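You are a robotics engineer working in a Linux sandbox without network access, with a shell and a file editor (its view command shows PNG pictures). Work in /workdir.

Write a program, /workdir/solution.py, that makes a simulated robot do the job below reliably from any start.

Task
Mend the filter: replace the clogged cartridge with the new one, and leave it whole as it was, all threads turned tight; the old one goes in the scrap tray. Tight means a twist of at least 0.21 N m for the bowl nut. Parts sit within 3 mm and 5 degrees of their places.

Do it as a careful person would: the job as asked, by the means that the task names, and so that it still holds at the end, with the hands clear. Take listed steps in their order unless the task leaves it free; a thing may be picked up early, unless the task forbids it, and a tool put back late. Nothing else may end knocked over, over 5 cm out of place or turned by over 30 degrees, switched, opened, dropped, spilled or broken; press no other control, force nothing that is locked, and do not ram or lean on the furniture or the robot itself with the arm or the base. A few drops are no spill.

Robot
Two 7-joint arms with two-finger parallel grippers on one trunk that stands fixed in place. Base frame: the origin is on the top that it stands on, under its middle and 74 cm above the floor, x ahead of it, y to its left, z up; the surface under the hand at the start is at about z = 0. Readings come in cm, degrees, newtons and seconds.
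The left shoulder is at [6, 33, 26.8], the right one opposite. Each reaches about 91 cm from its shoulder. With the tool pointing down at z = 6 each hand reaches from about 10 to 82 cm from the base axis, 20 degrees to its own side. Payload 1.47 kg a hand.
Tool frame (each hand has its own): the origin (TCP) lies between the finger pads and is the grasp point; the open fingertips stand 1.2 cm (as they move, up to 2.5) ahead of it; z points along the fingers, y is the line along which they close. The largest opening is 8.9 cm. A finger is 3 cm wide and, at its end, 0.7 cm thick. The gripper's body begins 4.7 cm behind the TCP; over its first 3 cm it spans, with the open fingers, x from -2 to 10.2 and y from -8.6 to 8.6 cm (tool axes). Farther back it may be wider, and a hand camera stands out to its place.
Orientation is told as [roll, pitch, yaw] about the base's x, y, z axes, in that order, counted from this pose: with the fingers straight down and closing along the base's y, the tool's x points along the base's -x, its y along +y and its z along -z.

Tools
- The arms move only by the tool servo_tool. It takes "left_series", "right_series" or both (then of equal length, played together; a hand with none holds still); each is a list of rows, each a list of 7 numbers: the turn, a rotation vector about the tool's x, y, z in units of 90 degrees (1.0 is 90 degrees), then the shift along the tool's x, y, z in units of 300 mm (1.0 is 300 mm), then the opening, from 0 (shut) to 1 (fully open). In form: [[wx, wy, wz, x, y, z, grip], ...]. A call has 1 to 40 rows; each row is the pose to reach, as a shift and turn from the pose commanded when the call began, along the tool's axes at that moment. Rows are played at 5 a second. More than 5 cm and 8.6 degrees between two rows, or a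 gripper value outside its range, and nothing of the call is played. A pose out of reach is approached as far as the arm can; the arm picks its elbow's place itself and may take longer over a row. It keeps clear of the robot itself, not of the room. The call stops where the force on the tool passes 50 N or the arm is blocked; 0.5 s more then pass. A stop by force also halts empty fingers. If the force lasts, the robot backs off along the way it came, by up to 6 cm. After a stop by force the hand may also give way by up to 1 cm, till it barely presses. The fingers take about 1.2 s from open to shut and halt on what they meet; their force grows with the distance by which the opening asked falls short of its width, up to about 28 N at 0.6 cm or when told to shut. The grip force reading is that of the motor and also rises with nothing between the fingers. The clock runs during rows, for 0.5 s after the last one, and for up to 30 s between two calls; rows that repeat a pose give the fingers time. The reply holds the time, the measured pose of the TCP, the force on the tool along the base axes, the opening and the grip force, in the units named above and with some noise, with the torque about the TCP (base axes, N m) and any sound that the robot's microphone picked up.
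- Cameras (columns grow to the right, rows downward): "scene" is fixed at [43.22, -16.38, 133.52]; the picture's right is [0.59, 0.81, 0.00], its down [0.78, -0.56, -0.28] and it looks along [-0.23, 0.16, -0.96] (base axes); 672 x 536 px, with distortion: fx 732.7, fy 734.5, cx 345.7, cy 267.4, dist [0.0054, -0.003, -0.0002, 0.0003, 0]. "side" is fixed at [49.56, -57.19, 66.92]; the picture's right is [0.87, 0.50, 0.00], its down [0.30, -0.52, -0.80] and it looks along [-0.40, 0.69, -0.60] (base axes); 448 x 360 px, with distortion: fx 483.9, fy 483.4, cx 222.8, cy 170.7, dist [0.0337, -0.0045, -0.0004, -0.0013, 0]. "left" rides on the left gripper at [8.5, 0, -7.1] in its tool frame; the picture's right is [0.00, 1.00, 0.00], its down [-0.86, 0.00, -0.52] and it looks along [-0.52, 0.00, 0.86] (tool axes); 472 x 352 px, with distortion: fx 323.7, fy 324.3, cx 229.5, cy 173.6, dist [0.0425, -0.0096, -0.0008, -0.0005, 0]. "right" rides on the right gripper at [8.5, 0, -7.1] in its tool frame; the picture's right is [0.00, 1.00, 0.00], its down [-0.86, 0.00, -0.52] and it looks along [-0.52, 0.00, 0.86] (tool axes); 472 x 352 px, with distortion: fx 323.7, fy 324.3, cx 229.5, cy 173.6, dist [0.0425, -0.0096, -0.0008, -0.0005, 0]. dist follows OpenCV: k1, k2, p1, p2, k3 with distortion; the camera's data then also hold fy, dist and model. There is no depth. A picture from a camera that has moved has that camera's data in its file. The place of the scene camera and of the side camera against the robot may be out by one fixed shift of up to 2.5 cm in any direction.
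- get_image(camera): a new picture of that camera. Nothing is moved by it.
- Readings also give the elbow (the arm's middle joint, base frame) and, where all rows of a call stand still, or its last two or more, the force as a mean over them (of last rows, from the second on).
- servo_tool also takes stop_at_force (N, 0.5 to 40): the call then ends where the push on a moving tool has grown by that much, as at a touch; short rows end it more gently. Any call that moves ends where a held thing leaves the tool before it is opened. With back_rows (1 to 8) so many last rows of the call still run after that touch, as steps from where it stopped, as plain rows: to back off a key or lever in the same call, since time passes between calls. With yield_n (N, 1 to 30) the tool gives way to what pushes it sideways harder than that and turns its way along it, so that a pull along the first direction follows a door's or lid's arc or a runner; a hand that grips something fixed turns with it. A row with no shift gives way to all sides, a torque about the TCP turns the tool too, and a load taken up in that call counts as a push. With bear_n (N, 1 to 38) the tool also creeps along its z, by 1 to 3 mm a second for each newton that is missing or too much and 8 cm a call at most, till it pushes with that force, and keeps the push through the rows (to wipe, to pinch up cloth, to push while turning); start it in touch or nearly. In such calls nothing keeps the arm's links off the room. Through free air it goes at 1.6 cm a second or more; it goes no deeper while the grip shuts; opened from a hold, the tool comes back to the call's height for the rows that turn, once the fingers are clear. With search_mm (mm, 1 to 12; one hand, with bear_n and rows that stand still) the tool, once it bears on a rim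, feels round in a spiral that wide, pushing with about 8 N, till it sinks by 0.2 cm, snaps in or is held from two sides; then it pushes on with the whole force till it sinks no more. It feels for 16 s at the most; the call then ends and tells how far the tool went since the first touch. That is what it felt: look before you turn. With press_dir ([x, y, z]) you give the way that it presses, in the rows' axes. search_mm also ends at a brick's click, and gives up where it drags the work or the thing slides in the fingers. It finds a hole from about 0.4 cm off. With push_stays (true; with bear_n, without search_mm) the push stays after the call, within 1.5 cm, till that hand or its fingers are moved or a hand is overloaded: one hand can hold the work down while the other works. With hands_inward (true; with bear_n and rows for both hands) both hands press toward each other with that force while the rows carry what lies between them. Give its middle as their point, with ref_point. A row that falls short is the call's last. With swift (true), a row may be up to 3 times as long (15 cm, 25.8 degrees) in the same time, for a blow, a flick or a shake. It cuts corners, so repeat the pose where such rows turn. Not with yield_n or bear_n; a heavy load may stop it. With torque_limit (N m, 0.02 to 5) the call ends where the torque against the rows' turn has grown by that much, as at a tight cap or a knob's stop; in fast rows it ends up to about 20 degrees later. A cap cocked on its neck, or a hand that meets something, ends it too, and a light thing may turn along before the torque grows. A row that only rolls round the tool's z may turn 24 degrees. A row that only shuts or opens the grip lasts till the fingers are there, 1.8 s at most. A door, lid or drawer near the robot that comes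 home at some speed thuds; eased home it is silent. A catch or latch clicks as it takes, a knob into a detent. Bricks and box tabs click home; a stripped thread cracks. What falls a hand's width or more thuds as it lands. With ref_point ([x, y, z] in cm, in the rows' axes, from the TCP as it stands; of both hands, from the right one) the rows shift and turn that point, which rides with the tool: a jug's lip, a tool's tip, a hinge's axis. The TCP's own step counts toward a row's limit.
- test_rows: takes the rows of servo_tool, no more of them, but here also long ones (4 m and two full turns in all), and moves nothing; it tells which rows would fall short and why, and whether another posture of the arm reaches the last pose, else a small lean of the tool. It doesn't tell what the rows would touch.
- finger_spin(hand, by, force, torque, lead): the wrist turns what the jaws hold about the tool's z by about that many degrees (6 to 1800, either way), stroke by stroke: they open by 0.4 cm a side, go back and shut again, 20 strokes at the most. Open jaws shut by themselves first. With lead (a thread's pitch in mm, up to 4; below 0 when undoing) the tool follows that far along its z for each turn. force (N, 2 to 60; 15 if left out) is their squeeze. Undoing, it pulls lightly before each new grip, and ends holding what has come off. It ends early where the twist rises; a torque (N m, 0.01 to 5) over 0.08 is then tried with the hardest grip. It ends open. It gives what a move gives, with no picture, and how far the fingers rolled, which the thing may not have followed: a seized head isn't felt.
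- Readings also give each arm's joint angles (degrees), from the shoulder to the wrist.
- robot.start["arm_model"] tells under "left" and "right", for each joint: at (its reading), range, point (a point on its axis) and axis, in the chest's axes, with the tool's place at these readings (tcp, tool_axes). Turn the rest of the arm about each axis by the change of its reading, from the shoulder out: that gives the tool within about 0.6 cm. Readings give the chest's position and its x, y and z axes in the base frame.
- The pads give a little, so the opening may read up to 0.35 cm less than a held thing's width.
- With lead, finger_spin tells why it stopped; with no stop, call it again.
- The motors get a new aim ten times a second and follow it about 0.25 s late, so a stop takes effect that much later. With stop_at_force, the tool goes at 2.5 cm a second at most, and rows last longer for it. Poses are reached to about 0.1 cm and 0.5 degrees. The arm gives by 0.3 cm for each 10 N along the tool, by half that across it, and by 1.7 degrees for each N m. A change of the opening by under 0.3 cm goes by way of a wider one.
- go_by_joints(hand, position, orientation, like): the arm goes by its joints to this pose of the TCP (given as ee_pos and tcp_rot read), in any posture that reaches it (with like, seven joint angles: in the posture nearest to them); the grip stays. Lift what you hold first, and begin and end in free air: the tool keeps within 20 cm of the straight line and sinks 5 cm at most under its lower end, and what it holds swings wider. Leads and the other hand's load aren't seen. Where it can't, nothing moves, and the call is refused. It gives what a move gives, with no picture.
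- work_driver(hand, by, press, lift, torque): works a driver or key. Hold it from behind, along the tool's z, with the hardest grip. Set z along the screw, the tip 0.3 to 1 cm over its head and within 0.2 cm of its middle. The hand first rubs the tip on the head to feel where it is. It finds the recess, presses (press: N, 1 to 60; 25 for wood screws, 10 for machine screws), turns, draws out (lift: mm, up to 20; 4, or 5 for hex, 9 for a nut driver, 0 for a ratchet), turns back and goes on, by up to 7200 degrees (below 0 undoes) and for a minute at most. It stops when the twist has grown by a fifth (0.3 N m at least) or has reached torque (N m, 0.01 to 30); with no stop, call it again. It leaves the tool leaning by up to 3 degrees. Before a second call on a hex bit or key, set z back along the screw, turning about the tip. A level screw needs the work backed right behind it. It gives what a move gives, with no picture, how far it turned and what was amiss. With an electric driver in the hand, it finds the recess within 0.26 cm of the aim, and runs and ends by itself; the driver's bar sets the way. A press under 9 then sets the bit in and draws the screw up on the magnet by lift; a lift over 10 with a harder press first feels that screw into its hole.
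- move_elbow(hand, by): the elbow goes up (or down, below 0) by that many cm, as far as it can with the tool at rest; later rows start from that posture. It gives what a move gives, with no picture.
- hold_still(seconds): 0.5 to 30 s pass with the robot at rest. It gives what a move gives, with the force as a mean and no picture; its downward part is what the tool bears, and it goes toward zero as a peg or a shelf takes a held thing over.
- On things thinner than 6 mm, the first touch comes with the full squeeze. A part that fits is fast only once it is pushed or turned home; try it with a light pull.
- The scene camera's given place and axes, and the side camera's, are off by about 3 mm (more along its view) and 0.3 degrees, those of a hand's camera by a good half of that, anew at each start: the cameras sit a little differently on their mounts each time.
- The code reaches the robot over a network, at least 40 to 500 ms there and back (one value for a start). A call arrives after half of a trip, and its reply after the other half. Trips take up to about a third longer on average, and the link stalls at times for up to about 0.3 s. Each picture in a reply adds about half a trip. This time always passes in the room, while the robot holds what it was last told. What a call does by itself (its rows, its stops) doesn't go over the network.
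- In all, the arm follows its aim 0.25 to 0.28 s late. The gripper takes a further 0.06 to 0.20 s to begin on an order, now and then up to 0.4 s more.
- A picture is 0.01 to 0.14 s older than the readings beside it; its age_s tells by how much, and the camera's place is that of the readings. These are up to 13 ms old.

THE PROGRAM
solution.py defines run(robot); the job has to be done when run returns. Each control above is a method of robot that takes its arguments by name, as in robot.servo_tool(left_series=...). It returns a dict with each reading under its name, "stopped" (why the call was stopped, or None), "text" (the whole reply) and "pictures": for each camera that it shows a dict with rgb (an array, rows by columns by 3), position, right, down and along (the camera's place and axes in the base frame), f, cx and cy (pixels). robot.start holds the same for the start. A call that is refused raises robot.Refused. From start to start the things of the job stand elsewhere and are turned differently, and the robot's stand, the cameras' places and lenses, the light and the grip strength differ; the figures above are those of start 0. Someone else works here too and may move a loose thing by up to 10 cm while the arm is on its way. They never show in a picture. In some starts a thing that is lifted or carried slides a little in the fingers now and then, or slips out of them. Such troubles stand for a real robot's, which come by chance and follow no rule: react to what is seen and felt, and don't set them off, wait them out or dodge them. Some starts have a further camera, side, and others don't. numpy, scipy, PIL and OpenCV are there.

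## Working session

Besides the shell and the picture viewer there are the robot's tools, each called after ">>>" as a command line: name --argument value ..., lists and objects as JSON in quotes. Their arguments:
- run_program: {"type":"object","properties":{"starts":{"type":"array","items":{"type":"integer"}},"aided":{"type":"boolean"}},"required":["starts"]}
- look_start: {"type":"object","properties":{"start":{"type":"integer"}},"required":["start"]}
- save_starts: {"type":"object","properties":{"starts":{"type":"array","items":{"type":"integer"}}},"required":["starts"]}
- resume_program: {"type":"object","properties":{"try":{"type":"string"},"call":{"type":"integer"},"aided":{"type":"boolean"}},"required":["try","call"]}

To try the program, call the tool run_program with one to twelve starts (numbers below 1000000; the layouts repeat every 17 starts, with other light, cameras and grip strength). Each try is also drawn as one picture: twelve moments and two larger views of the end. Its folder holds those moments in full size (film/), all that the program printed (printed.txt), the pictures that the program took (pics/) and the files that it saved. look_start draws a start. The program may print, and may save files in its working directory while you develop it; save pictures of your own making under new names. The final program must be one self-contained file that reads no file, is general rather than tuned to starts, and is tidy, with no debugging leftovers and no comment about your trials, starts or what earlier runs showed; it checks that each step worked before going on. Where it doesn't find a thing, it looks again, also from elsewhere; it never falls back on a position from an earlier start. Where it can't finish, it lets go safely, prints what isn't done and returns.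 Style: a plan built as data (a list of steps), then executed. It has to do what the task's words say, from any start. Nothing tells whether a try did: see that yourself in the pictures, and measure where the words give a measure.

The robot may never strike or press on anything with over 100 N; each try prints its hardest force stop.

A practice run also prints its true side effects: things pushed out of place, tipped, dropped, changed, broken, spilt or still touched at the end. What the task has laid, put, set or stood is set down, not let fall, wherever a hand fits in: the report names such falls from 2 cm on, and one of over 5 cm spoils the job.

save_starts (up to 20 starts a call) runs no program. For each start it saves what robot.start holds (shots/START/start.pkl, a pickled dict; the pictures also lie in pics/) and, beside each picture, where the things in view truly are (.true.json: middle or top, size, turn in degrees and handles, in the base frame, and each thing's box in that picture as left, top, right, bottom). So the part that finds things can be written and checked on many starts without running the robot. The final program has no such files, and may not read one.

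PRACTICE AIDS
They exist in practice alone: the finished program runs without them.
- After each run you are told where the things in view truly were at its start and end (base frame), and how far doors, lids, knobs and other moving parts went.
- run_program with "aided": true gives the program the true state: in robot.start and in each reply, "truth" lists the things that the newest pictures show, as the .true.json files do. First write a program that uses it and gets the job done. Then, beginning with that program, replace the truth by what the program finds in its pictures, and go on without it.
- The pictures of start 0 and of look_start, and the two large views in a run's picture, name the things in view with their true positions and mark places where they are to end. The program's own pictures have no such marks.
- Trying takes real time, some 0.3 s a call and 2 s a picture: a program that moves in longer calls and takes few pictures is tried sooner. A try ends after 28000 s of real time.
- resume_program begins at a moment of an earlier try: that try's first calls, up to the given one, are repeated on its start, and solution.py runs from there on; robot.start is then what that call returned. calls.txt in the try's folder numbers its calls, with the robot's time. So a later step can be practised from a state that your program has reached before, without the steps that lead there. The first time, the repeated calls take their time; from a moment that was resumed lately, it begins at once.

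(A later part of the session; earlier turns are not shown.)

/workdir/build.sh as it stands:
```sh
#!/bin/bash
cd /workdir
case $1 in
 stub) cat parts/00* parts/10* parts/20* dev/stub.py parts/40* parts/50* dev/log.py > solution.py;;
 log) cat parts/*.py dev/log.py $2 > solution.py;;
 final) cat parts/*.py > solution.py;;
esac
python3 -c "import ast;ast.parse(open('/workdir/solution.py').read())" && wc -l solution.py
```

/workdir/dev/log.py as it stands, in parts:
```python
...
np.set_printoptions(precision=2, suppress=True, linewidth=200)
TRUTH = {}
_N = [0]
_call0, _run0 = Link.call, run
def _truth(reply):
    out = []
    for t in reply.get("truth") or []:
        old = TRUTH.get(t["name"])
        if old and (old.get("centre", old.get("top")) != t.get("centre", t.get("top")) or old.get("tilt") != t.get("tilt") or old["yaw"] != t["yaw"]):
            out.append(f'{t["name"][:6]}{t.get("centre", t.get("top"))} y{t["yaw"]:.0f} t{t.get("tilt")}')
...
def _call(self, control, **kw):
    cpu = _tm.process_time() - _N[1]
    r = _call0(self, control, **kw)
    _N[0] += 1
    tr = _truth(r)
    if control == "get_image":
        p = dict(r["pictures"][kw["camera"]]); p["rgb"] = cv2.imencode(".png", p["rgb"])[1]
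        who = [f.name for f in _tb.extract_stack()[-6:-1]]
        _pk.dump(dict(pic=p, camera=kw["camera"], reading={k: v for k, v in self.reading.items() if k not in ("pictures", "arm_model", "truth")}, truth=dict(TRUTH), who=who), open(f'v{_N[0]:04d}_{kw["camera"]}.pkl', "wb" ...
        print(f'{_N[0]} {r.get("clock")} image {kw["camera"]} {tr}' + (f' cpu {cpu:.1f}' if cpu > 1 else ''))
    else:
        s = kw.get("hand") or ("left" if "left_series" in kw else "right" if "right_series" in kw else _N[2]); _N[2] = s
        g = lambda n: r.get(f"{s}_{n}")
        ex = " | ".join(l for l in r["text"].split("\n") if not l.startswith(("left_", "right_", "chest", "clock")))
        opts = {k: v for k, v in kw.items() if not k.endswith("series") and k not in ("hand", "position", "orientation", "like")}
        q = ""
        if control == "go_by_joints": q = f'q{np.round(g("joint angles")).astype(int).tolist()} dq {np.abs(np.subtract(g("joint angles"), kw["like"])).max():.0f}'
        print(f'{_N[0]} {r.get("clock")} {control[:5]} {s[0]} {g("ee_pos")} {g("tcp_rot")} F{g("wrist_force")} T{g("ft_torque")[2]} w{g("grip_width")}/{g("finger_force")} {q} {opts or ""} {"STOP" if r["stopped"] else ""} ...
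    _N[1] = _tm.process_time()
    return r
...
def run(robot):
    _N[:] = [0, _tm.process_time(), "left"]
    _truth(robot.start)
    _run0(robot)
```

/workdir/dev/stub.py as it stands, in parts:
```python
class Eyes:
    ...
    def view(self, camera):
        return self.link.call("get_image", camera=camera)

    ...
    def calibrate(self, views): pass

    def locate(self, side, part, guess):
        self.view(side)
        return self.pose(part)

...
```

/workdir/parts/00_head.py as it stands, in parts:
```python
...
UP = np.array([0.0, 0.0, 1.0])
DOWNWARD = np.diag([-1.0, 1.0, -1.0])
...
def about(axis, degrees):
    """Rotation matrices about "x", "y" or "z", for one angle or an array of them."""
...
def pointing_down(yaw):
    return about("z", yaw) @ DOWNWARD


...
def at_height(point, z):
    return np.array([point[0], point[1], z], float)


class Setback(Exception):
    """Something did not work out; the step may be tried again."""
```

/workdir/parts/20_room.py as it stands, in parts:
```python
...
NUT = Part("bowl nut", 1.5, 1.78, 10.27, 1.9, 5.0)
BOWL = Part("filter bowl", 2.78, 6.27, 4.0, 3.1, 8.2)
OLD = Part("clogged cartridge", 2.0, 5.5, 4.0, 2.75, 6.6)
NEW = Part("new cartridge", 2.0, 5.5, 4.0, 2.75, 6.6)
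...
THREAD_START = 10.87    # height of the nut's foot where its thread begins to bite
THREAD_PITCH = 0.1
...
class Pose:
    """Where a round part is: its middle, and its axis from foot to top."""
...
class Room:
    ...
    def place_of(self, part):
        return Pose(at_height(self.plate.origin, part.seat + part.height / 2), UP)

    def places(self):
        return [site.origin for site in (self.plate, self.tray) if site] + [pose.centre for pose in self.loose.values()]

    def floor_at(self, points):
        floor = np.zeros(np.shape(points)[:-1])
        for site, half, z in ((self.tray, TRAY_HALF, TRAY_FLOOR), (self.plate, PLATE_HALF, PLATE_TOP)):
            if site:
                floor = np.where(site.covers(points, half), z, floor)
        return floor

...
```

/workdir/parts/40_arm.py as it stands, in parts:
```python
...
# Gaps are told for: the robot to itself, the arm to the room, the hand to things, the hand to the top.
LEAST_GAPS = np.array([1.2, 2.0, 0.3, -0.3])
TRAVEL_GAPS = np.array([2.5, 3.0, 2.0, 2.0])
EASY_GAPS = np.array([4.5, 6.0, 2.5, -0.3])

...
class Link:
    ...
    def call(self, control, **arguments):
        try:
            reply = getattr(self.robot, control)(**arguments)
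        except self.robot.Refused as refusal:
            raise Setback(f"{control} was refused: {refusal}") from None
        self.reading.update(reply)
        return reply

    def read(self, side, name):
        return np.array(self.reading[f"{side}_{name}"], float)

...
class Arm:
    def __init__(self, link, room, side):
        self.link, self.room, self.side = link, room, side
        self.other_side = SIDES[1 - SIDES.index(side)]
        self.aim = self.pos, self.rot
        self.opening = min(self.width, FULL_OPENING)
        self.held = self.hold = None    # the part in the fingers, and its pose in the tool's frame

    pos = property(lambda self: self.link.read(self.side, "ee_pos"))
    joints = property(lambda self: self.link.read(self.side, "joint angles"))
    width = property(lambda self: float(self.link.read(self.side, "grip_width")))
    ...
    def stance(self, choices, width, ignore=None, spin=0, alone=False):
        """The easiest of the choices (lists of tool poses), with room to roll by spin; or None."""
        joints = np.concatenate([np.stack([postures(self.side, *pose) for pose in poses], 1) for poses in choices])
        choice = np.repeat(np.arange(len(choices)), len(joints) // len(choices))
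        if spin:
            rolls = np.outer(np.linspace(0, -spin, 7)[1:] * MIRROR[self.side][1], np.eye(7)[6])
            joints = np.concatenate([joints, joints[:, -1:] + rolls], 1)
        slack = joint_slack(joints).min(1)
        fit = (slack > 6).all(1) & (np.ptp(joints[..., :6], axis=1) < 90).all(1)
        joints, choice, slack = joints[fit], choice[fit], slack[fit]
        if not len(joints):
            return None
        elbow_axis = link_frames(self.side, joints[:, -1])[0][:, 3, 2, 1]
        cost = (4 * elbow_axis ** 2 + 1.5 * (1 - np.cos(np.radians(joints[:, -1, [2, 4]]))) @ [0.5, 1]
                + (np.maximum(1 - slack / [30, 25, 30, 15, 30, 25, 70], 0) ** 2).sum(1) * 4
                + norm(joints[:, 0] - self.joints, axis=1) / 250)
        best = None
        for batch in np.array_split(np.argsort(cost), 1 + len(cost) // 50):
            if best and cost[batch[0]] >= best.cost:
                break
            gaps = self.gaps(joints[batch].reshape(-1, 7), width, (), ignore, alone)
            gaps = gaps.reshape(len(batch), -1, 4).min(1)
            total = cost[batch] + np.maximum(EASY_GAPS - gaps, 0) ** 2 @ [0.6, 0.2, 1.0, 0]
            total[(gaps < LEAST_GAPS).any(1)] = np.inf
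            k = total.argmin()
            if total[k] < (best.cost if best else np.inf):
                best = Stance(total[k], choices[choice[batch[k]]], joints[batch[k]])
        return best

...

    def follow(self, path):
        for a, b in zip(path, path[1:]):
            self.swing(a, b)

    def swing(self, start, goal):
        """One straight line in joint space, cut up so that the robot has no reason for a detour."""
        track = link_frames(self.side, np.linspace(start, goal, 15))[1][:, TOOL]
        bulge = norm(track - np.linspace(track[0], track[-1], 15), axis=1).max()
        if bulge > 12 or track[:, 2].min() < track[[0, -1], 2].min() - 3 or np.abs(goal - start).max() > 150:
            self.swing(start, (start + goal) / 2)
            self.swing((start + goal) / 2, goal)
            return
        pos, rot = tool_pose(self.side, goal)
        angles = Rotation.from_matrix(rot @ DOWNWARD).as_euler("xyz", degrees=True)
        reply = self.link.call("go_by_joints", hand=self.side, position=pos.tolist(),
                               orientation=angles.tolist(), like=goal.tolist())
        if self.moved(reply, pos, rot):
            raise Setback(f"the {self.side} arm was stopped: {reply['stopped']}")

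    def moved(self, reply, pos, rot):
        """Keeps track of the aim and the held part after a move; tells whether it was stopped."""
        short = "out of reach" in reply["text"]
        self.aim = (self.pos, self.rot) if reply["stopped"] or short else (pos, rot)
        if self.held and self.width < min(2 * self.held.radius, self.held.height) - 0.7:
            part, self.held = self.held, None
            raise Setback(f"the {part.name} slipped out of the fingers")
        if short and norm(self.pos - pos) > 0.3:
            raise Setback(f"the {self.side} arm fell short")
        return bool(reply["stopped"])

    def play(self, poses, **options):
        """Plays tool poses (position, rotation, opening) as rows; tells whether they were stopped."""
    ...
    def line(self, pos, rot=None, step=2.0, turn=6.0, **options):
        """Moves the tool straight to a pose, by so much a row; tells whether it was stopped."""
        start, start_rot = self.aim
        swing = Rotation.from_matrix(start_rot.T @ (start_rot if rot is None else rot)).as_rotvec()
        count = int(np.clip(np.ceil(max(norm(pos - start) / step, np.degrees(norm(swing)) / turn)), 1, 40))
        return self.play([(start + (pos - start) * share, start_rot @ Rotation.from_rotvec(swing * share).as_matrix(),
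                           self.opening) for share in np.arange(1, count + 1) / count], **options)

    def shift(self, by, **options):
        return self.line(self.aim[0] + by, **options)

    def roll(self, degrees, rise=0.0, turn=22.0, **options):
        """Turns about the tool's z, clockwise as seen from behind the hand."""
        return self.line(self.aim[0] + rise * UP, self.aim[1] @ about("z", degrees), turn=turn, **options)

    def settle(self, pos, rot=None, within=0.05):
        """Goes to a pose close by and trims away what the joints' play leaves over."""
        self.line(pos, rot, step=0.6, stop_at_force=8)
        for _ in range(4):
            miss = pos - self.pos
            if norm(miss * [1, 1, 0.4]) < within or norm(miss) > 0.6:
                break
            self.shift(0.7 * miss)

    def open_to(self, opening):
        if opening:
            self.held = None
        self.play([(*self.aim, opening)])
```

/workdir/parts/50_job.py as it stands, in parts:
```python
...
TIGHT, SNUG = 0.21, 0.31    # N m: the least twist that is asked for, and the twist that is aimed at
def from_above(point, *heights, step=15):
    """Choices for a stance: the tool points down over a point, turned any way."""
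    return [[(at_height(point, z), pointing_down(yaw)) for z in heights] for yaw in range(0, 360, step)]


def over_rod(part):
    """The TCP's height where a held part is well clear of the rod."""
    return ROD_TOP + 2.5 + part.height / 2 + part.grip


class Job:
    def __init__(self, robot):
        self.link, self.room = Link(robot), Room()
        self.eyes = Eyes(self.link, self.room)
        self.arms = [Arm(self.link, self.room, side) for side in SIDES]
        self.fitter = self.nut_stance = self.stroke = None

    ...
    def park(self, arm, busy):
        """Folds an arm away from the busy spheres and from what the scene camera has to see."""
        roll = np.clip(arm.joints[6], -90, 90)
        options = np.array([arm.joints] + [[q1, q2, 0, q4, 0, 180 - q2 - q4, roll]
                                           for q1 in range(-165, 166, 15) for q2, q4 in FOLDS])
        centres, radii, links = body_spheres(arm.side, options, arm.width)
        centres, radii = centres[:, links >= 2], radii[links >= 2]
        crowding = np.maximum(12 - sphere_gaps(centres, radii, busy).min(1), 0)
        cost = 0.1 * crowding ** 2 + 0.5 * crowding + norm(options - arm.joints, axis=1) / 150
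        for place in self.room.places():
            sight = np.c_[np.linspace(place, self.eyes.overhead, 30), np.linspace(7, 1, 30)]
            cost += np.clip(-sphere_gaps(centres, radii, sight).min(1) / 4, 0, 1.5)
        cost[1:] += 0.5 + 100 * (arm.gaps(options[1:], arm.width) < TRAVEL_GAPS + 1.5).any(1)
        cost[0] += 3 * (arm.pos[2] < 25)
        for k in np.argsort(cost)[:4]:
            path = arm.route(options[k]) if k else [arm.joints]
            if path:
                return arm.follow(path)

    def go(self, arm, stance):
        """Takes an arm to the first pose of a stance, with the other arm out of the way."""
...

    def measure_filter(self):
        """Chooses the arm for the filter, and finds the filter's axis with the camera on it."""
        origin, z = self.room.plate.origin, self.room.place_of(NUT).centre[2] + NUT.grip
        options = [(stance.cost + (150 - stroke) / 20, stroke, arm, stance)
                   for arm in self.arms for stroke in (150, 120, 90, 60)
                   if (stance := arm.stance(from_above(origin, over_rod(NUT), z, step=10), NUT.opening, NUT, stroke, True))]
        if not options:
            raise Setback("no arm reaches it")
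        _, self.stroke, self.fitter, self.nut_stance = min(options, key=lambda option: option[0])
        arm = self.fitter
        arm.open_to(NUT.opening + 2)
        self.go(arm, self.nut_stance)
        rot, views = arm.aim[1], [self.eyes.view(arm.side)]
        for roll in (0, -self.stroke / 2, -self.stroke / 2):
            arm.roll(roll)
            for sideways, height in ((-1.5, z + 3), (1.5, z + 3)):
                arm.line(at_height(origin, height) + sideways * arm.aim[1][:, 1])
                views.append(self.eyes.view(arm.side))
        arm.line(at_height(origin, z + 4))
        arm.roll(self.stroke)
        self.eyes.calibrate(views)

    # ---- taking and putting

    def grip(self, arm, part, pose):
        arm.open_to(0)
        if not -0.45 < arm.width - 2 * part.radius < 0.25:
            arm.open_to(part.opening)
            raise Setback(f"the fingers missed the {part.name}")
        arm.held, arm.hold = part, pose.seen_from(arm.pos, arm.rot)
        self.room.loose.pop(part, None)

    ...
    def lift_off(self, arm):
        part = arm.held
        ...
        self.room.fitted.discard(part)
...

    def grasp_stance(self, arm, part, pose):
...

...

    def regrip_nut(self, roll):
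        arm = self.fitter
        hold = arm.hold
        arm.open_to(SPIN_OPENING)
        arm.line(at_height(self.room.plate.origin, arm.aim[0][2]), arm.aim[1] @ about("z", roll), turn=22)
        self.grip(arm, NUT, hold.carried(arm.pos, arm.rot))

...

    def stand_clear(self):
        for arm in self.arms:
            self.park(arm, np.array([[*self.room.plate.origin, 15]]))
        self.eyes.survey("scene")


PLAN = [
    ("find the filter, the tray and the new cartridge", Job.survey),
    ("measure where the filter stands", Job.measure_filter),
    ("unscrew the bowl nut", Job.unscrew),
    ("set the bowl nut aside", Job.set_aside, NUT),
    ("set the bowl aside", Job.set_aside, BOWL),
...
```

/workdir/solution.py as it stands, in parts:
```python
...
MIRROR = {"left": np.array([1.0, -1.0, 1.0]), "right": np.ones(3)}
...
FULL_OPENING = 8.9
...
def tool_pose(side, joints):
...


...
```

```bash
cd /workdir && python3 - <<'E'
p='/workdir/parts/40_arm.py';s=open(p).read()
s=s.replace("TRAVEL_GAPS = np.array([2.5, 3.0, 2.0, 2.0])","TRAVEL_GAPS = np.array([3.3, 3.0, 2.0, 2.0])").replace("EASY_GAPS = np.array([4.5, 6.0, 2.5, -0.3])","EASY_GAPS = np.array([4.5, 4.5, 2.0, -0.3])").replace("LEAST_GAPS = np.array([1.2, 2.0, 0.3, -0.3])","LEAST_GAPS = np.array([1.6, 1.5, 0.0, -0.3])")
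s=s.replace('''with room to roll by spin; or None."""''','''with room to roll both ways by spin; or None."""''')
s=s.replace("np.outer(np.linspace(0, -spin, 7)[1:] * MIRROR[self.side][1], np.eye(7)[6])","np.outer(np.linspace(-spin, spin, 6), np.eye(7)[6])")
s=s.replace("1.5 * (1 - np.cos(np.radians(joints[:, -1, [2, 4]]))) @ [0.5, 1]","1.5 * (1 - np.cos(np.radians(joints[:, -1, [2, 4]]))).sum(1)")
a=s.index("    def follow(self");b=s.index("    def moved(")
s=s[:a]+'''    def follow(self, path):
        """Goes along a route in short pieces, which leave the robot no room for detours of its own."""
        for start, goal in zip(path, path[1:]):
            stops = np.linspace(start, goal, 2 + int((np.abs(goal - start) / LONGEST_SWING).max()))
            for a, b in zip(stops, stops[1:]):
                self.swing(a, b)

    def swing(self, start, goal):
        pos, rot = tool_pose(self.side, goal)
        angles = Rotation.from_matrix(rot @ DOWNWARD).as_euler("xyz", degrees=True)
        try:
            stopped = self.moved(self.link.call("go_by_joints", hand=self.side, position=pos.tolist(),
                                                orientation=angles.tolist(), like=goal.tolist()), pos, rot)
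        except Refusal:
            if np.abs(goal - start).max() > 8:
                return self.follow([start, (start + goal) / 2, goal])
            stopped = self.line(pos, rot)
        if stopped:
            raise Setback(f"the {self.side} arm was stopped on its way")

'''+s[b:]
s=s.replace('''raise Setback(f"{control} was refused''','''raise Refusal(f"{control} was refused''')
a=s.index("    def roll(self");b=s.index("    def settle(")
s=s[:a]+s[b:]
s=s.replace('''        if self.held and self.width < min(2 * self.held.radius, self.held.height) - 0.7:
            part, self.held = self.held, None
''','''        if self.held and (self.width < self.span - 0.5 or self.link.read(self.side, "finger_force") < 5):
            part, self.held = self.held, None
''')
s=s.replace('''tool's frame

    pos = prop''','''tool's frame
        self.span = 0.0                 # the opening at which it was gripped

    pos = prop''')
open(p,'w').write(s)
p='/workdir/parts/00_head.py';s=open(p).read()
s=s.replace('''tried again."""
''','''tried again."""


class Refusal(Setback):
    """The robot would not take a call."""
''')
open(p,'w').write(s)

p='/workdir/parts/50_job.py';s=open(p).read()
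a=s.index("    def measure_filter(");b=s.index("    # ---- taking and putting")
s=s[:a]+'''    def measure_filter(self):
        """Chooses the arm for the filter, and finds the filter's axis with the camera on it."""
        room, options = self.room, []
        grasp = room.place_of(NUT).centre + NUT.grip * UP
        errands = [(NEW, room.loose[NEW]), (OLD, room.standing(OLD, room.tray.origin))]
        for arm in self.arms:
            stances = [self.grasp_stance(arm, *errand) for errand in errands]
            detours = sum(min(stance.cost, 5) if stance else 5 for stance in stances) / 2
            for spin in (75, 45):
                stance = arm.stance(from_above(grasp, over_rod(NUT), grasp[2], step=10), NUT.opening, NUT, spin, True)
                if stance:
                    options.append((stance.cost + detours - spin / 20, spin, arm, stance))
        if not options:
            raise Setback("no arm reaches it")
        _, self.spin, self.fitter, self.nut_stance = min(options, key=lambda option: option[0])
        arm = self.fitter
        arm.open_to(FULL_OPENING)
        self.go(arm, self.nut_stance)
        views = [self.eyes.view(arm.side)]
        for angle in (-self.spin, 0, self.spin):
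            for sideways in (-2, 2):
                rot = self.wrist_at(angle)
                arm.line(grasp + 2 * UP + sideways * rot[:, 1], rot)
                views.append(self.eyes.view(arm.side))
        arm.line(grasp + 4 * UP)
        self.eyes.calibrate(views)

'''+s[b:]
s=s.replace("self.nut_stance = self.stroke = None","self.nut_stance = self.spin = None")
s=s.replace("cost[1:] += 0.5 +","cost[1:] += 1 +")
a=s.index("    def regrip_nut(");b=s.index("    def stand_clear(")
s=s[:a]+'''    def wrist_at(self, angle):
        """The tool's rotation over the nut, turned clockwise by an angle from the middle of its range."""
        return self.nut_stance.poses[1][1] @ about("z", angle)

    def wrist_angle(self):
        return Rotation.from_matrix(self.wrist_at(0).T @ self.fitter.aim[1]).as_rotvec(degrees=True)[2]

    def grip_nut(self, foot, angle):
        arm, pose = self.fitter, Pose(at_height(self.room.plate.origin, foot + NUT.height / 2), UP)
        arm.open_to(NUT.opening)
        arm.line(arm.aim[0], self.wrist_at(angle), turn=22)
        arm.settle(pose.centre + NUT.grip * UP)
        self.grip(arm, NUT, pose)

    def unscrew(self):
        arm, foot, rise = self.fitter, NUT.seat, THREAD_PITCH * self.spin / 180
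        while foot < THREAD_START + 0.4:
            self.grip_nut(foot, self.spin)
            arm.line(arm.aim[0] + rise * UP, self.wrist_at(-self.spin), turn=22)
            foot += rise
            if not arm.shift(0.5 * UP, step=0.12, stop_at_force=3):
                return self.lift_off(arm)
        raise Setback("it does not come off its thread")

    def tighten(self):
        arm, foot, sink = self.fitter, THREAD_START, THREAD_PITCH * self.spin / 180
        while not arm.line(arm.aim[0] - sink * UP, self.wrist_at(self.spin), turn=12, torque_limit=0.12):
            foot -= sink
            if foot < NUT.seat - 0.4:
                raise Setback("it does not take its thread")
            self.grip_nut(max(foot, NUT.seat), -self.spin)
        self.grip_nut(NUT.seat, (self.wrist_angle() + self.spin) % 30 - self.spin)
        for _ in range(20):
            arm.play([(arm.aim[0], self.wrist_at(self.wrist_angle() + 3), 0)] * 5)
            if arm.twist > SNUG:
                break
        else:
            raise Setback("the twist did not rise")
        arm.open_to(NUT.opening)
        arm.shift(5 * UP, step=1)
        self.eyes.locate(arm.side, NUT, self.room.place_of(NUT))

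'''+s[b:]
open(p,'w').write(s)
p='/workdir/parts/20_room.py';s=open(p).read()
s=s.replace('''    def places(self''','''    def standing(self, part, spot):
        return Pose(at_height(spot, self.floor_at(spot) + part.height / 2), UP)

    def places(self''')
open(p,'w').write(s)
p='/workdir/dev/log.py';s=open(p).read()
s=s.replace('''TRUTH = {}
''','''TRUTH = {}
_LOG = open("log.txt", "w", buffering=1)
import builtins as _bi
def _log(*a): _bi.print(*a, file=_LOG)
def print(*a):
    _log(*a)
    if not str(a[0]).startswith(("STEP", "   ")): _bi.print(*a)
''').replace("        print(f'","        _log(f'").replace('("left_", "right_", "chest", "clock")','("left_", "right_", "chest", "clock", "left joints", "right joints")')
s=s.replace('''    r = _call0(self, control, **kw)
''','''    try: r = _call0(self, control, **kw)
    except Refusal as e:
        _log("REFUSED", e, np.round(kw.get("like", [])), str(kw)[:300] if control != "go_by_joints" else ""); raise
''')
s=s.replace("    _run0(robot)\n","""    try: _run0(robot)
    except Exception as e:
        _log(_tb.format_exc()); print("CRASH", repr(e)[:200])
        if "after" in globals(): after()
""")
open(p,'w').write(s)
E
cat > dev/after.py <<'E'
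_init0 = Job.__init__
def _init(self, robot):
    global JOB
    JOB = self; _init0(self, robot)
Job.__init__ = _init
def photograph(part):
    job = JOB
    job.link.call("hold_still", seconds=3)
    for c in job.eyes.fixed: job.eyes.view(c)
    c = np.array(TRUTH[part.name]["centre"]); job.room.loose.pop(part, None)
    for z in (28, 19, 13):
        for yaws in (range(0, 120, 15), range(180, 300, 15)):
            opts = [(st.cost, a, st) for a in job.arms if (st := a.stance([[(at_height(c, z), pointing_down(y))] for y in yaws], 8.9, None, 0, True))]
            if opts:
                _, a, st = min(opts, key=lambda o: o[0]); a.open_to(8.9); job.go(a, st); job.eyes.view(a.side)
    for a in job.arms: job.park(a, np.array([[*c, 15]]))
    for c in job.eyes.fixed: job.eyes.view(c)
def _run0(robot):
    job = Job(robot)
    for title, action, *arguments in PLAN:
        print("STEP", title)
        for k in range(4):
            try:
                action(job, *arguments); break
            except Setback as e:
                print("SETBACK", title, e)
                if "slipped" not in str(e): raise
                part = next(p for p in (NUT, BOWL, OLD, NEW) if p.name in str(e))
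                job.link.call("hold_still", seconds=3); job.eyes.view("scene"); job.eyes.view(job.fitter.side)
                t = TRUTH[part.name]; print("FELL", t)
                for a in job.arms:
                    if a.pos[2] < 20: a.open_to(8.9); a.line(at_height(a.aim[0], 20))
                if norm(np.array(t["centre"][:2]) - job.room.plate.origin[:2]) < 1: job.room.fitted.add(part)
                else:
                    job.room.fitted.discard(part); photograph(part)
    print("DONE")
E
sed -i 's#parts/50\* dev/log.py > solution.py#parts/50* dev/log.py $2 > solution.py#' build.sh; ./build.sh stub dev/after.py
```

```text
1025 solution.py
```

>>> run_program --starts '[0,2,3,4,5,6,7,8,9,10,11,12]' --aided true

```text
start 0: the program ran to its end; ended at 2 s after 3 calls; force stops 0; side effects: none; picture: runs/018_start0/film.png
truly, at the start (base frame, cm): new cartridge middle [10.3, 20.6, 2.8], turned -147.0 degrees; filter bowl middle [16.0, 5.0, 7.2], turned 90.0 degrees; bowl nut middle [16.0, 5.0, 11.2], turned 90.0 degrees; clogged cartridge middle [16.0, 5.0, 6.8], turned 90.0 degrees; scrap top [15.0, -17.0, 0.4], turned 90.0 degrees; scrap tray middle [15.0, -17.0, 1.8], turned 90.0 degrees
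truly, at the end (base frame, cm): new cartridge middle [10.3, 20.6, 2.8], turned -147.0 degrees; filter bowl middle [16.0, 5.0, 7.2], turned 90.0 degrees; bowl nut middle [16.0, 5.0, 11.2], turned 90.0 degrees; clogged cartridge middle [16.0, 5.0, 6.8], turned 90.0 degrees; scrap top [15.0, -17.0, 0.4], turned 90.0 degrees; scrap tray middle [15.0, -17.0, 1.8], turned 90.0 degrees
CRASH NameError("name 'LONGEST_SWING' is not defined")

start 2: the program ran to its end; ended at 3 s after 3 calls; force stops 0; side effects: none; picture: runs/018_start2/film.png
truly, at the start (base frame, cm): new cartridge middle [22.2, 27.6, 2.8], turned 173.0 degrees; filter bowl middle [16.0, 15.0, 7.2], turned 90.0 degrees; bowl nut middle [16.0, 15.0, 11.2], turned 90.0 degrees; clogged cartridge middle [16.0, 15.0, 6.8], turned 90.0 degrees; scrap top [15.0, -7.0, 0.4], turned 90.0 degrees
truly, at the end (base frame, cm): new cartridge middle [22.2, 27.6, 2.8], turned 173.0 degrees; filter bowl middle [16.0, 15.0, 7.2], turned 90.0 degrees; bowl nut middle [16.0, 15.0, 11.2], turned 90.0 degrees; clogged cartridge middle [16.0, 15.0, 6.8], turned 90.0 degrees; scrap top [15.0, -7.0, 0.4], turned 90.0 degrees
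CRASH NameError("name 'LONGEST_SWING' is not defined")

start 3: the program ran to its end; ended at 2 s after 3 calls; force stops 0; side effects: none; picture: runs/018_start3/film.png
truly, at the start (base frame, cm): new cartridge middle [37.0, -37.6, 2.8], turned -125.0 degrees; filter bowl middle [19.0, -25.0, 7.2], turned -90.0 degrees; bowl nut middle [19.0, -25.0, 11.2], turned -90.0 degrees; clogged cartridge middle [19.0, -25.0, 6.8], turned -90.0 degrees; scrap top [20.0, -3.0, 0.4], turned -90.0 degrees; vacuum filter leaflet middle [57.5, -21.6, 13.3], turned -79.0 degrees; scrap tray middle [20.0, -3.0, 1.8], turned -90.0 degrees
truly, at the end (base frame, cm): new cartridge middle [37.0, -37.6, 2.8], turned -125.0 degrees; filter bowl middle [19.0, -25.0, 7.2], turned -90.0 degrees; bowl nut middle [19.0, -25.0, 11.2], turned -90.0 degrees; clogged cartridge middle [19.0, -25.0, 6.8], turned -90.0 degrees; scrap top [20.0, -3.0, 0.4], turned -90.0 degrees; vacuum filter leaflet middle [57.5, -21.6, 13.3], turned -79.0 degrees; scrap tray middle [20.0, -3.0, 1.8], turned -90.0 degrees
CRASH NameError("name 'LONGEST_SWING' is not defined")

start 4: the program ran to its end; ended at 3 s after 3 calls; force stops 0; side effects: none; picture: runs/018_start4/film.png
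truly, at the start (base frame, cm): new cartridge middle [20.5, -46.8, 2.8], turned -43.0 degrees; filter bowl middle [24.0, -30.0, 7.2], turned -90.0 degrees; bowl nut middle [24.0, -30.0, 11.2], turned -90.0 degrees; clogged cartridge middle [24.0, -30.0, 6.8], turned -90.0 degrees; scrap top [25.0, -8.0, 0.4], turned -90.0 degrees; vacuum filter leaflet middle [51.0, -42.7, 13.3], turned -79.0 degrees; scrap tray middle [25.0, -8.0, 1.8], turned -90.0 degrees
truly, at the end (base frame, cm): new cartridge middle [20.5, -46.8, 2.8], turned -43.0 degrees; filter bowl middle [24.0, -30.0, 7.2], turned -90.0 degrees; bowl nut middle [24.0, -30.0, 11.2], turned -90.0 degrees; clogged cartridge middle [24.0, -30.0, 6.8], turned -90.0 degrees; scrap top [25.0, -8.0, 0.4], turned -90.0 degrees; vacuum filter leaflet middle [51.0, -42.7, 13.3], turned -79.0 degrees; scrap tray middle [25.0, -8.0, 1.8], turned -90.0 degrees
CRASH NameError("name 'LONGEST_SWING' is not defined")

start 5: the program ran to its end; ended at 3 s after 3 calls; force stops 0; side effects: none; picture: runs/018_start5/film.png
truly, at the start (base frame, cm): new cartridge middle [44.2, 18.0, 2.8], turned -141.0 degrees; filter bowl middle [45.0, 11.0, 7.2], turned 180.0 degrees; bowl nut middle [45.0, 11.0, 11.2], turned 180.0 degrees; clogged cartridge middle [45.0, 11.0, 6.8], turned 180.0 degrees; scrap top [67.0, 10.0, 0.4], turned 180.0 degrees; vacuum filter leaflet middle [56.5, -16.7, 13.3], turned 164.0 degrees
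truly, at the end (base frame, cm): new cartridge middle [44.2, 18.0, 2.8], turned -141.0 degrees; filter bowl middle [45.0, 11.0, 7.2], turned 180.0 degrees; bowl nut middle [45.0, 11.0, 11.2], turned 180.0 degrees; clogged cartridge middle [45.0, 11.0, 6.8], turned 180.0 degrees; scrap top [67.0, 10.0, 0.4], turned 180.0 degrees; vacuum filter leaflet middle [56.5, -16.7, 13.3], turned 164.0 degrees
CRASH NameError("name 'LONGEST_SWING' is not defined")

start 6: the program ran to its end; ended at 2 s after 3 calls; force stops 0; side effects: none; picture: runs/018_start6/film.png
truly, at the start (base frame, cm): new cartridge middle [27.2, 23.1, 2.8], turned 1.0 degrees; filter bowl middle [45.0, 11.0, 7.2], turned 180.0 degrees; bowl nut middle [45.0, 11.0, 11.2], turned 180.0 degrees; clogged cartridge middle [45.0, 11.0, 6.8], turned 180.0 degrees; scrap top [67.0, 10.0, 0.4], turned 180.0 degrees; vacuum filter leaflet middle [36.9, -11.7, 13.3], turned 177.0 degrees; scrap tray middle [67.0, 10.0, 1.8], turned 180.0 degrees
truly, at the end (base frame, cm): new cartridge middle [27.2, 23.1, 2.8], turned 1.0 degrees; filter bowl middle [45.0, 11.0, 7.2], turned 180.0 degrees; bowl nut middle [45.0, 11.0, 11.2], turned 180.0 degrees; clogged cartridge middle [45.0, 11.0, 6.8], turned 180.0 degrees; scrap top [67.0, 10.0, 0.4], turned 180.0 degrees; vacuum filter leaflet middle [36.9, -11.7, 13.3], turned 177.0 degrees; scrap tray middle [67.0, 10.0, 1.8], turned 180.0 degrees
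CRASH NameError("name 'LONGEST_SWING' is not defined")

start 7: the program ran to its end; ended at 3 s after 3 calls; force stops 0; side effects: none; picture: runs/018_start7/film.png
truly, at the start (base frame, cm): new cartridge middle [23.3, 31.6, 2.8], turned -26.0 degrees; filter bowl middle [31.1, 25.5, 7.2], turned -135.0 degrees; bowl nut middle [31.1, 25.5, 11.2], turned -135.0 degrees; clogged cartridge middle [31.1, 25.5, 6.8], turned -135.0 degrees; scrap top [47.4, 40.3, 0.4], turned -135.0 degrees; scrap tray middle [47.4, 40.3, 1.8], turned -135.0 degrees; vacuum filter leaflet middle [62.3, 12.7, 13.3], turned -119.0 degrees
truly, at the end (base frame, cm): new cartridge middle [23.3, 31.6, 2.8], turned -26.0 degrees; filter bowl middle [31.1, 25.5, 7.2], turned -135.0 degrees; bowl nut middle [31.1, 25.5, 11.2], turned -135.0 degrees; clogged cartridge middle [31.1, 25.5, 6.8], turned -135.0 degrees; scrap top [47.4, 40.3, 0.4], turned -135.0 degrees; scrap tray middle [47.4, 40.3, 1.8], turned -135.0 degrees; vacuum filter leaflet middle [62.3, 12.7, 13.3], turned -119.0 degrees
CRASH NameError("name 'LONGEST_SWING' is not defined")

start 8: the program ran to its end; ended at 3 s after 3 calls; force stops 0; side effects: none; picture: runs/018_start8/film.png
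truly, at the start (base frame, cm): new cartridge middle [18.1, -51.7, 2.8], turned -111.0 degrees; filter bowl middle [24.0, -30.0, 7.2], turned -90.0 degrees; bowl nut middle [24.0, -30.0, 11.2], turned -90.0 degrees; clogged cartridge middle [24.0, -30.0, 6.8], turned -90.0 degrees; scrap top [25.0, -8.0, 0.4], turned -90.0 degrees; vacuum filter leaflet middle [60.7, -41.3, 13.3], turned -109.0 degrees; scrap tray middle [25.0, -8.0, 1.8], turned -90.0 degrees
truly, at the end (base frame, cm): new cartridge middle [18.1, -51.7, 2.8], turned -111.0 degrees; filter bowl middle [24.0, -30.0, 7.2], turned -90.0 degrees; bowl nut middle [24.0, -30.0, 11.2], turned -90.0 degrees; clogged cartridge middle [24.0, -30.0, 6.8], turned -90.0 degrees; scrap top [25.0, -8.0, 0.4], turned -90.0 degrees; vacuum filter leaflet middle [60.7, -41.3, 13.3], turned -109.0 degrees; scrap tray middle [25.0, -8.0, 1.8], turned -90.0 degrees
CRASH NameError("name 'LONGEST_SWING' is not defined")

start 9: the program ran to its end; ended at 3 s after 3 calls; force stops 0; side effects: none; picture: runs/018_start9/film.png
truly, at the start (base frame, cm): new cartridge middle [24.7, 25.8, 2.8], turned 0.0 degrees; filter bowl middle [16.0, 20.0, 7.2], turned 90.0 degrees; bowl nut middle [16.0, 20.0, 11.2], turned 90.0 degrees; clogged cartridge middle [16.0, 20.0, 6.8], turned 90.0 degrees; scrap top [15.0, -2.0, 0.4], turned 90.0 degrees; scrap tray middle [15.0, -2.0, 1.8], turned 90.0 degrees
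truly, at the end (base frame, cm): new cartridge middle [24.7, 25.8, 2.8], turned 0.0 degrees; filter bowl middle [16.0, 20.0, 7.2], turned 90.0 degrees; bowl nut middle [16.0, 20.0, 11.2], turned 90.0 degrees; clogged cartridge middle [16.0, 20.0, 6.8], turned 90.0 degrees; scrap top [15.0, -2.0, 0.4], turned 90.0 degrees; scrap tray middle [15.0, -2.0, 1.8], turned 90.0 degrees
CRASH NameError("name 'LONGEST_SWING' is not defined")

start 10: the program ran to its end; ended at 2 s after 3 calls; force stops 0; side effects: none; picture: runs/018_start10/film.png
truly, at the start (base frame, cm): new cartridge middle [32.9, 4.0, 2.8], turned 108.0 degrees; filter bowl middle [45.0, 11.0, 7.2], turned 180.0 degrees; bowl nut middle [45.0, 11.0, 11.2], turned 180.0 degrees; clogged cartridge middle [45.0, 11.0, 6.8], turned 180.0 degrees; scrap top [67.0, 10.0, 0.4], turned 180.0 degrees; vacuum filter leaflet middle [57.0, -13.0, 13.3], turned -173.0 degrees; scrap tray middle [67.0, 10.0, 1.8], turned 180.0 degrees
truly, at the end (base frame, cm): new cartridge middle [32.9, 4.0, 2.8], turned 108.0 degrees; filter bowl middle [45.0, 11.0, 7.2], turned 180.0 degrees; bowl nut middle [45.0, 11.0, 11.2], turned 180.0 degrees; clogged cartridge middle [45.0, 11.0, 6.8], turned 180.0 degrees; scrap top [67.0, 10.0, 0.4], turned 180.0 degrees; vacuum filter leaflet middle [57.0, -13.0, 13.3], turned -173.0 degrees; scrap tray middle [67.0, 10.0, 1.8], turned 180.0 degrees
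CRASH NameError("name 'LONGEST_SWING' is not defined")

start 11: the program ran to its end; ended at 2 s after 3 calls; force stops 0; side effects: none; picture: runs/018_start11/film.png
truly, at the start (base frame, cm): new cartridge middle [23.2, -44.1, 2.8], turned 162.0 degrees; filter bowl middle [24.0, -30.0, 7.2], turned -90.0 degrees; bowl nut middle [24.0, -30.0, 11.2], turned -90.0 degrees; clogged cartridge middle [24.0, -30.0, 6.8], turned -90.0 degrees; scrap top [25.0, -8.0, 0.4], turned -90.0 degrees; scrap tray middle [25.0, -8.0, 1.8], turned -90.0 degrees; vacuum filter leaflet middle [58.1, -34.7, 13.3], turned -77.0 degrees; box of nitrile gloves middle [68.0, 27.5, 3.3], turned -15.0 degrees
truly, at the end (base frame, cm): new cartridge middle [23.2, -44.1, 2.8], turned 162.0 degrees; filter bowl middle [24.0, -30.0, 7.2], turned -90.0 degrees; bowl nut middle [24.0, -30.0, 11.2], turned -90.0 degrees; clogged cartridge middle [24.0, -30.0, 6.8], turned -90.0 degrees; scrap top [25.0, -8.0, 0.4], turned -90.0 degrees; scrap tray middle [25.0, -8.0, 1.8], turned -90.0 degrees; vacuum filter leaflet middle [58.1, -34.7, 13.3], turned -77.0 degrees; box of nitrile gloves middle [68.0, 27.5, 3.3], turned -15.0 degrees
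CRASH NameError("name 'LONGEST_SWING' is not defined")

start 12: the program ran to its end; ended at 5 s after 3 calls; force stops 0; side effects: none; picture: runs/018_start12/film.png
truly, at the start (base frame, cm): new cartridge middle [2.0, -17.4, 2.8], turned -26.0 degrees; filter bowl middle [9.0, -5.0, 7.2], turned -90.0 degrees; bowl nut middle [9.0, -5.0, 11.2], turned -90.0 degrees; clogged cartridge middle [9.0, -5.0, 6.8], turned -90.0 degrees; scrap top [10.0, 17.0, 0.4], turned -90.0 degrees; vacuum filter leaflet middle [40.9, -9.6, 13.3], turned -107.0 degrees; torch middle [53.0, -62.5, 2.2], turned -35.0 degrees
truly, at the end (base frame, cm): new cartridge middle [2.0, -17.4, 2.8], turned -26.0 degrees; filter bowl middle [9.0, -5.0, 7.2], turned -90.0 degrees; bowl nut middle [9.0, -5.0, 11.2], turned -90.0 degrees; clogged cartridge middle [9.0, -5.0, 6.8], turned -90.0 degrees; scrap top [10.0, 17.0, 0.4], turned -90.0 degrees; vacuum filter leaflet middle [40.9, -9.6, 13.3], turned -107.0 degrees; torch middle [53.0, -62.5, 2.2], turned -35.0 degrees
CRASH NameError("name 'LONGEST_SWING' is not defined")
```

```bash
cd /workdir && rm -rf runs/018_* && sed -i 's/^EASY_GAPS = .*/&\nLONGEST_SWING = np.array([30, 30, 30, 30, 30, 30, 90])/' parts/40_arm.py && cat > dev/lint.py <<'E'
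import ast,symtable,builtins,sys,re
src=open('/workdir/solution.py').read();top=symtable.symtable(src,'s','exec')
known={s.get_name() for s in top.get_symbols() if s.is_assigned() or s.is_imported() or s.is_namespace()}|set(dir(builtins))|{'JOB'}
used=set()
def walk(t):
    for s in t.get_symbols():
        if s.is_referenced() and (s.is_global()):
            used.add(s.get_name())
            if s.get_name() not in known: print('UNDEFINED',s.get_name(),'in',t.get_name())
        if t.get_type()=='function' and s.is_local() and not s.is_referenced() and not s.is_parameter() and s.get_name()!='_' and not any(s.get_name() in [x.get_name() for x in c.get_symbols()] for c in t.get_children()) and len(sys.argv)>1: print('unused local',s.get_name(),t.get_name())
    for c in t.get_children(): walk(c)
walk(top)
tree=ast.parse(src)
defs={n.name for n in ast.walk(tree) if isinstance(n,ast.FunctionDef)}|{n.attr for n in ast.walk(tree) if isinstance(n,ast.Attribute) and isinstance(n.ctx,ast.Store)}|{n.id for n in ast.walk(tree) if isinstance(n,ast.Name) and isinstance(n.ctx,ast.Store)}
attrs=set()
for n in ast.walk(tree):
    if isinstance(n,ast.Attribute) and isinstance(n.ctx,ast.Load):
        attrs.add(n.attr)
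        v=n.value;nm=v.id if isinstance(v,ast.Name) else v.attr if isinstance(v,ast.Attribute) else ''
        if nm in('self','arm','room','eyes','link','view','job','Job','fitter','other','part','pose','stance','hold') and n.attr not in defs: print('NO ATTR',nm,n.attr,n.lineno)
if len(sys.argv)>1:
    print('unused',[k for k in known-set(dir(builtins))-used-{'run','JOB'}],[n.name for n in ast.walk(tree) if isinstance(n,ast.FunctionDef) and len(re.findall(r'\b'+n.name+r'\b',src))<2 and n.name[0]!='_'])
    print('long',[i+1 for i,l in enumerate(src.split('\n')) if len(l)>120])
E
sed -i 's#^python3 -c .*#python3 dev/lint.py $([ $1 = final ] \&\& echo all) \&\& wc -l solution.py#' build.sh; ./build.sh stub dev/after.py
```

```text
UNDEFINED after in run
1026 solution.py
```

```bash
cd /workdir && sed -i '/if "after" in globals/d' dev/log.py && ./build.sh stub dev/after.py
```

```text
1025 solution.py
```

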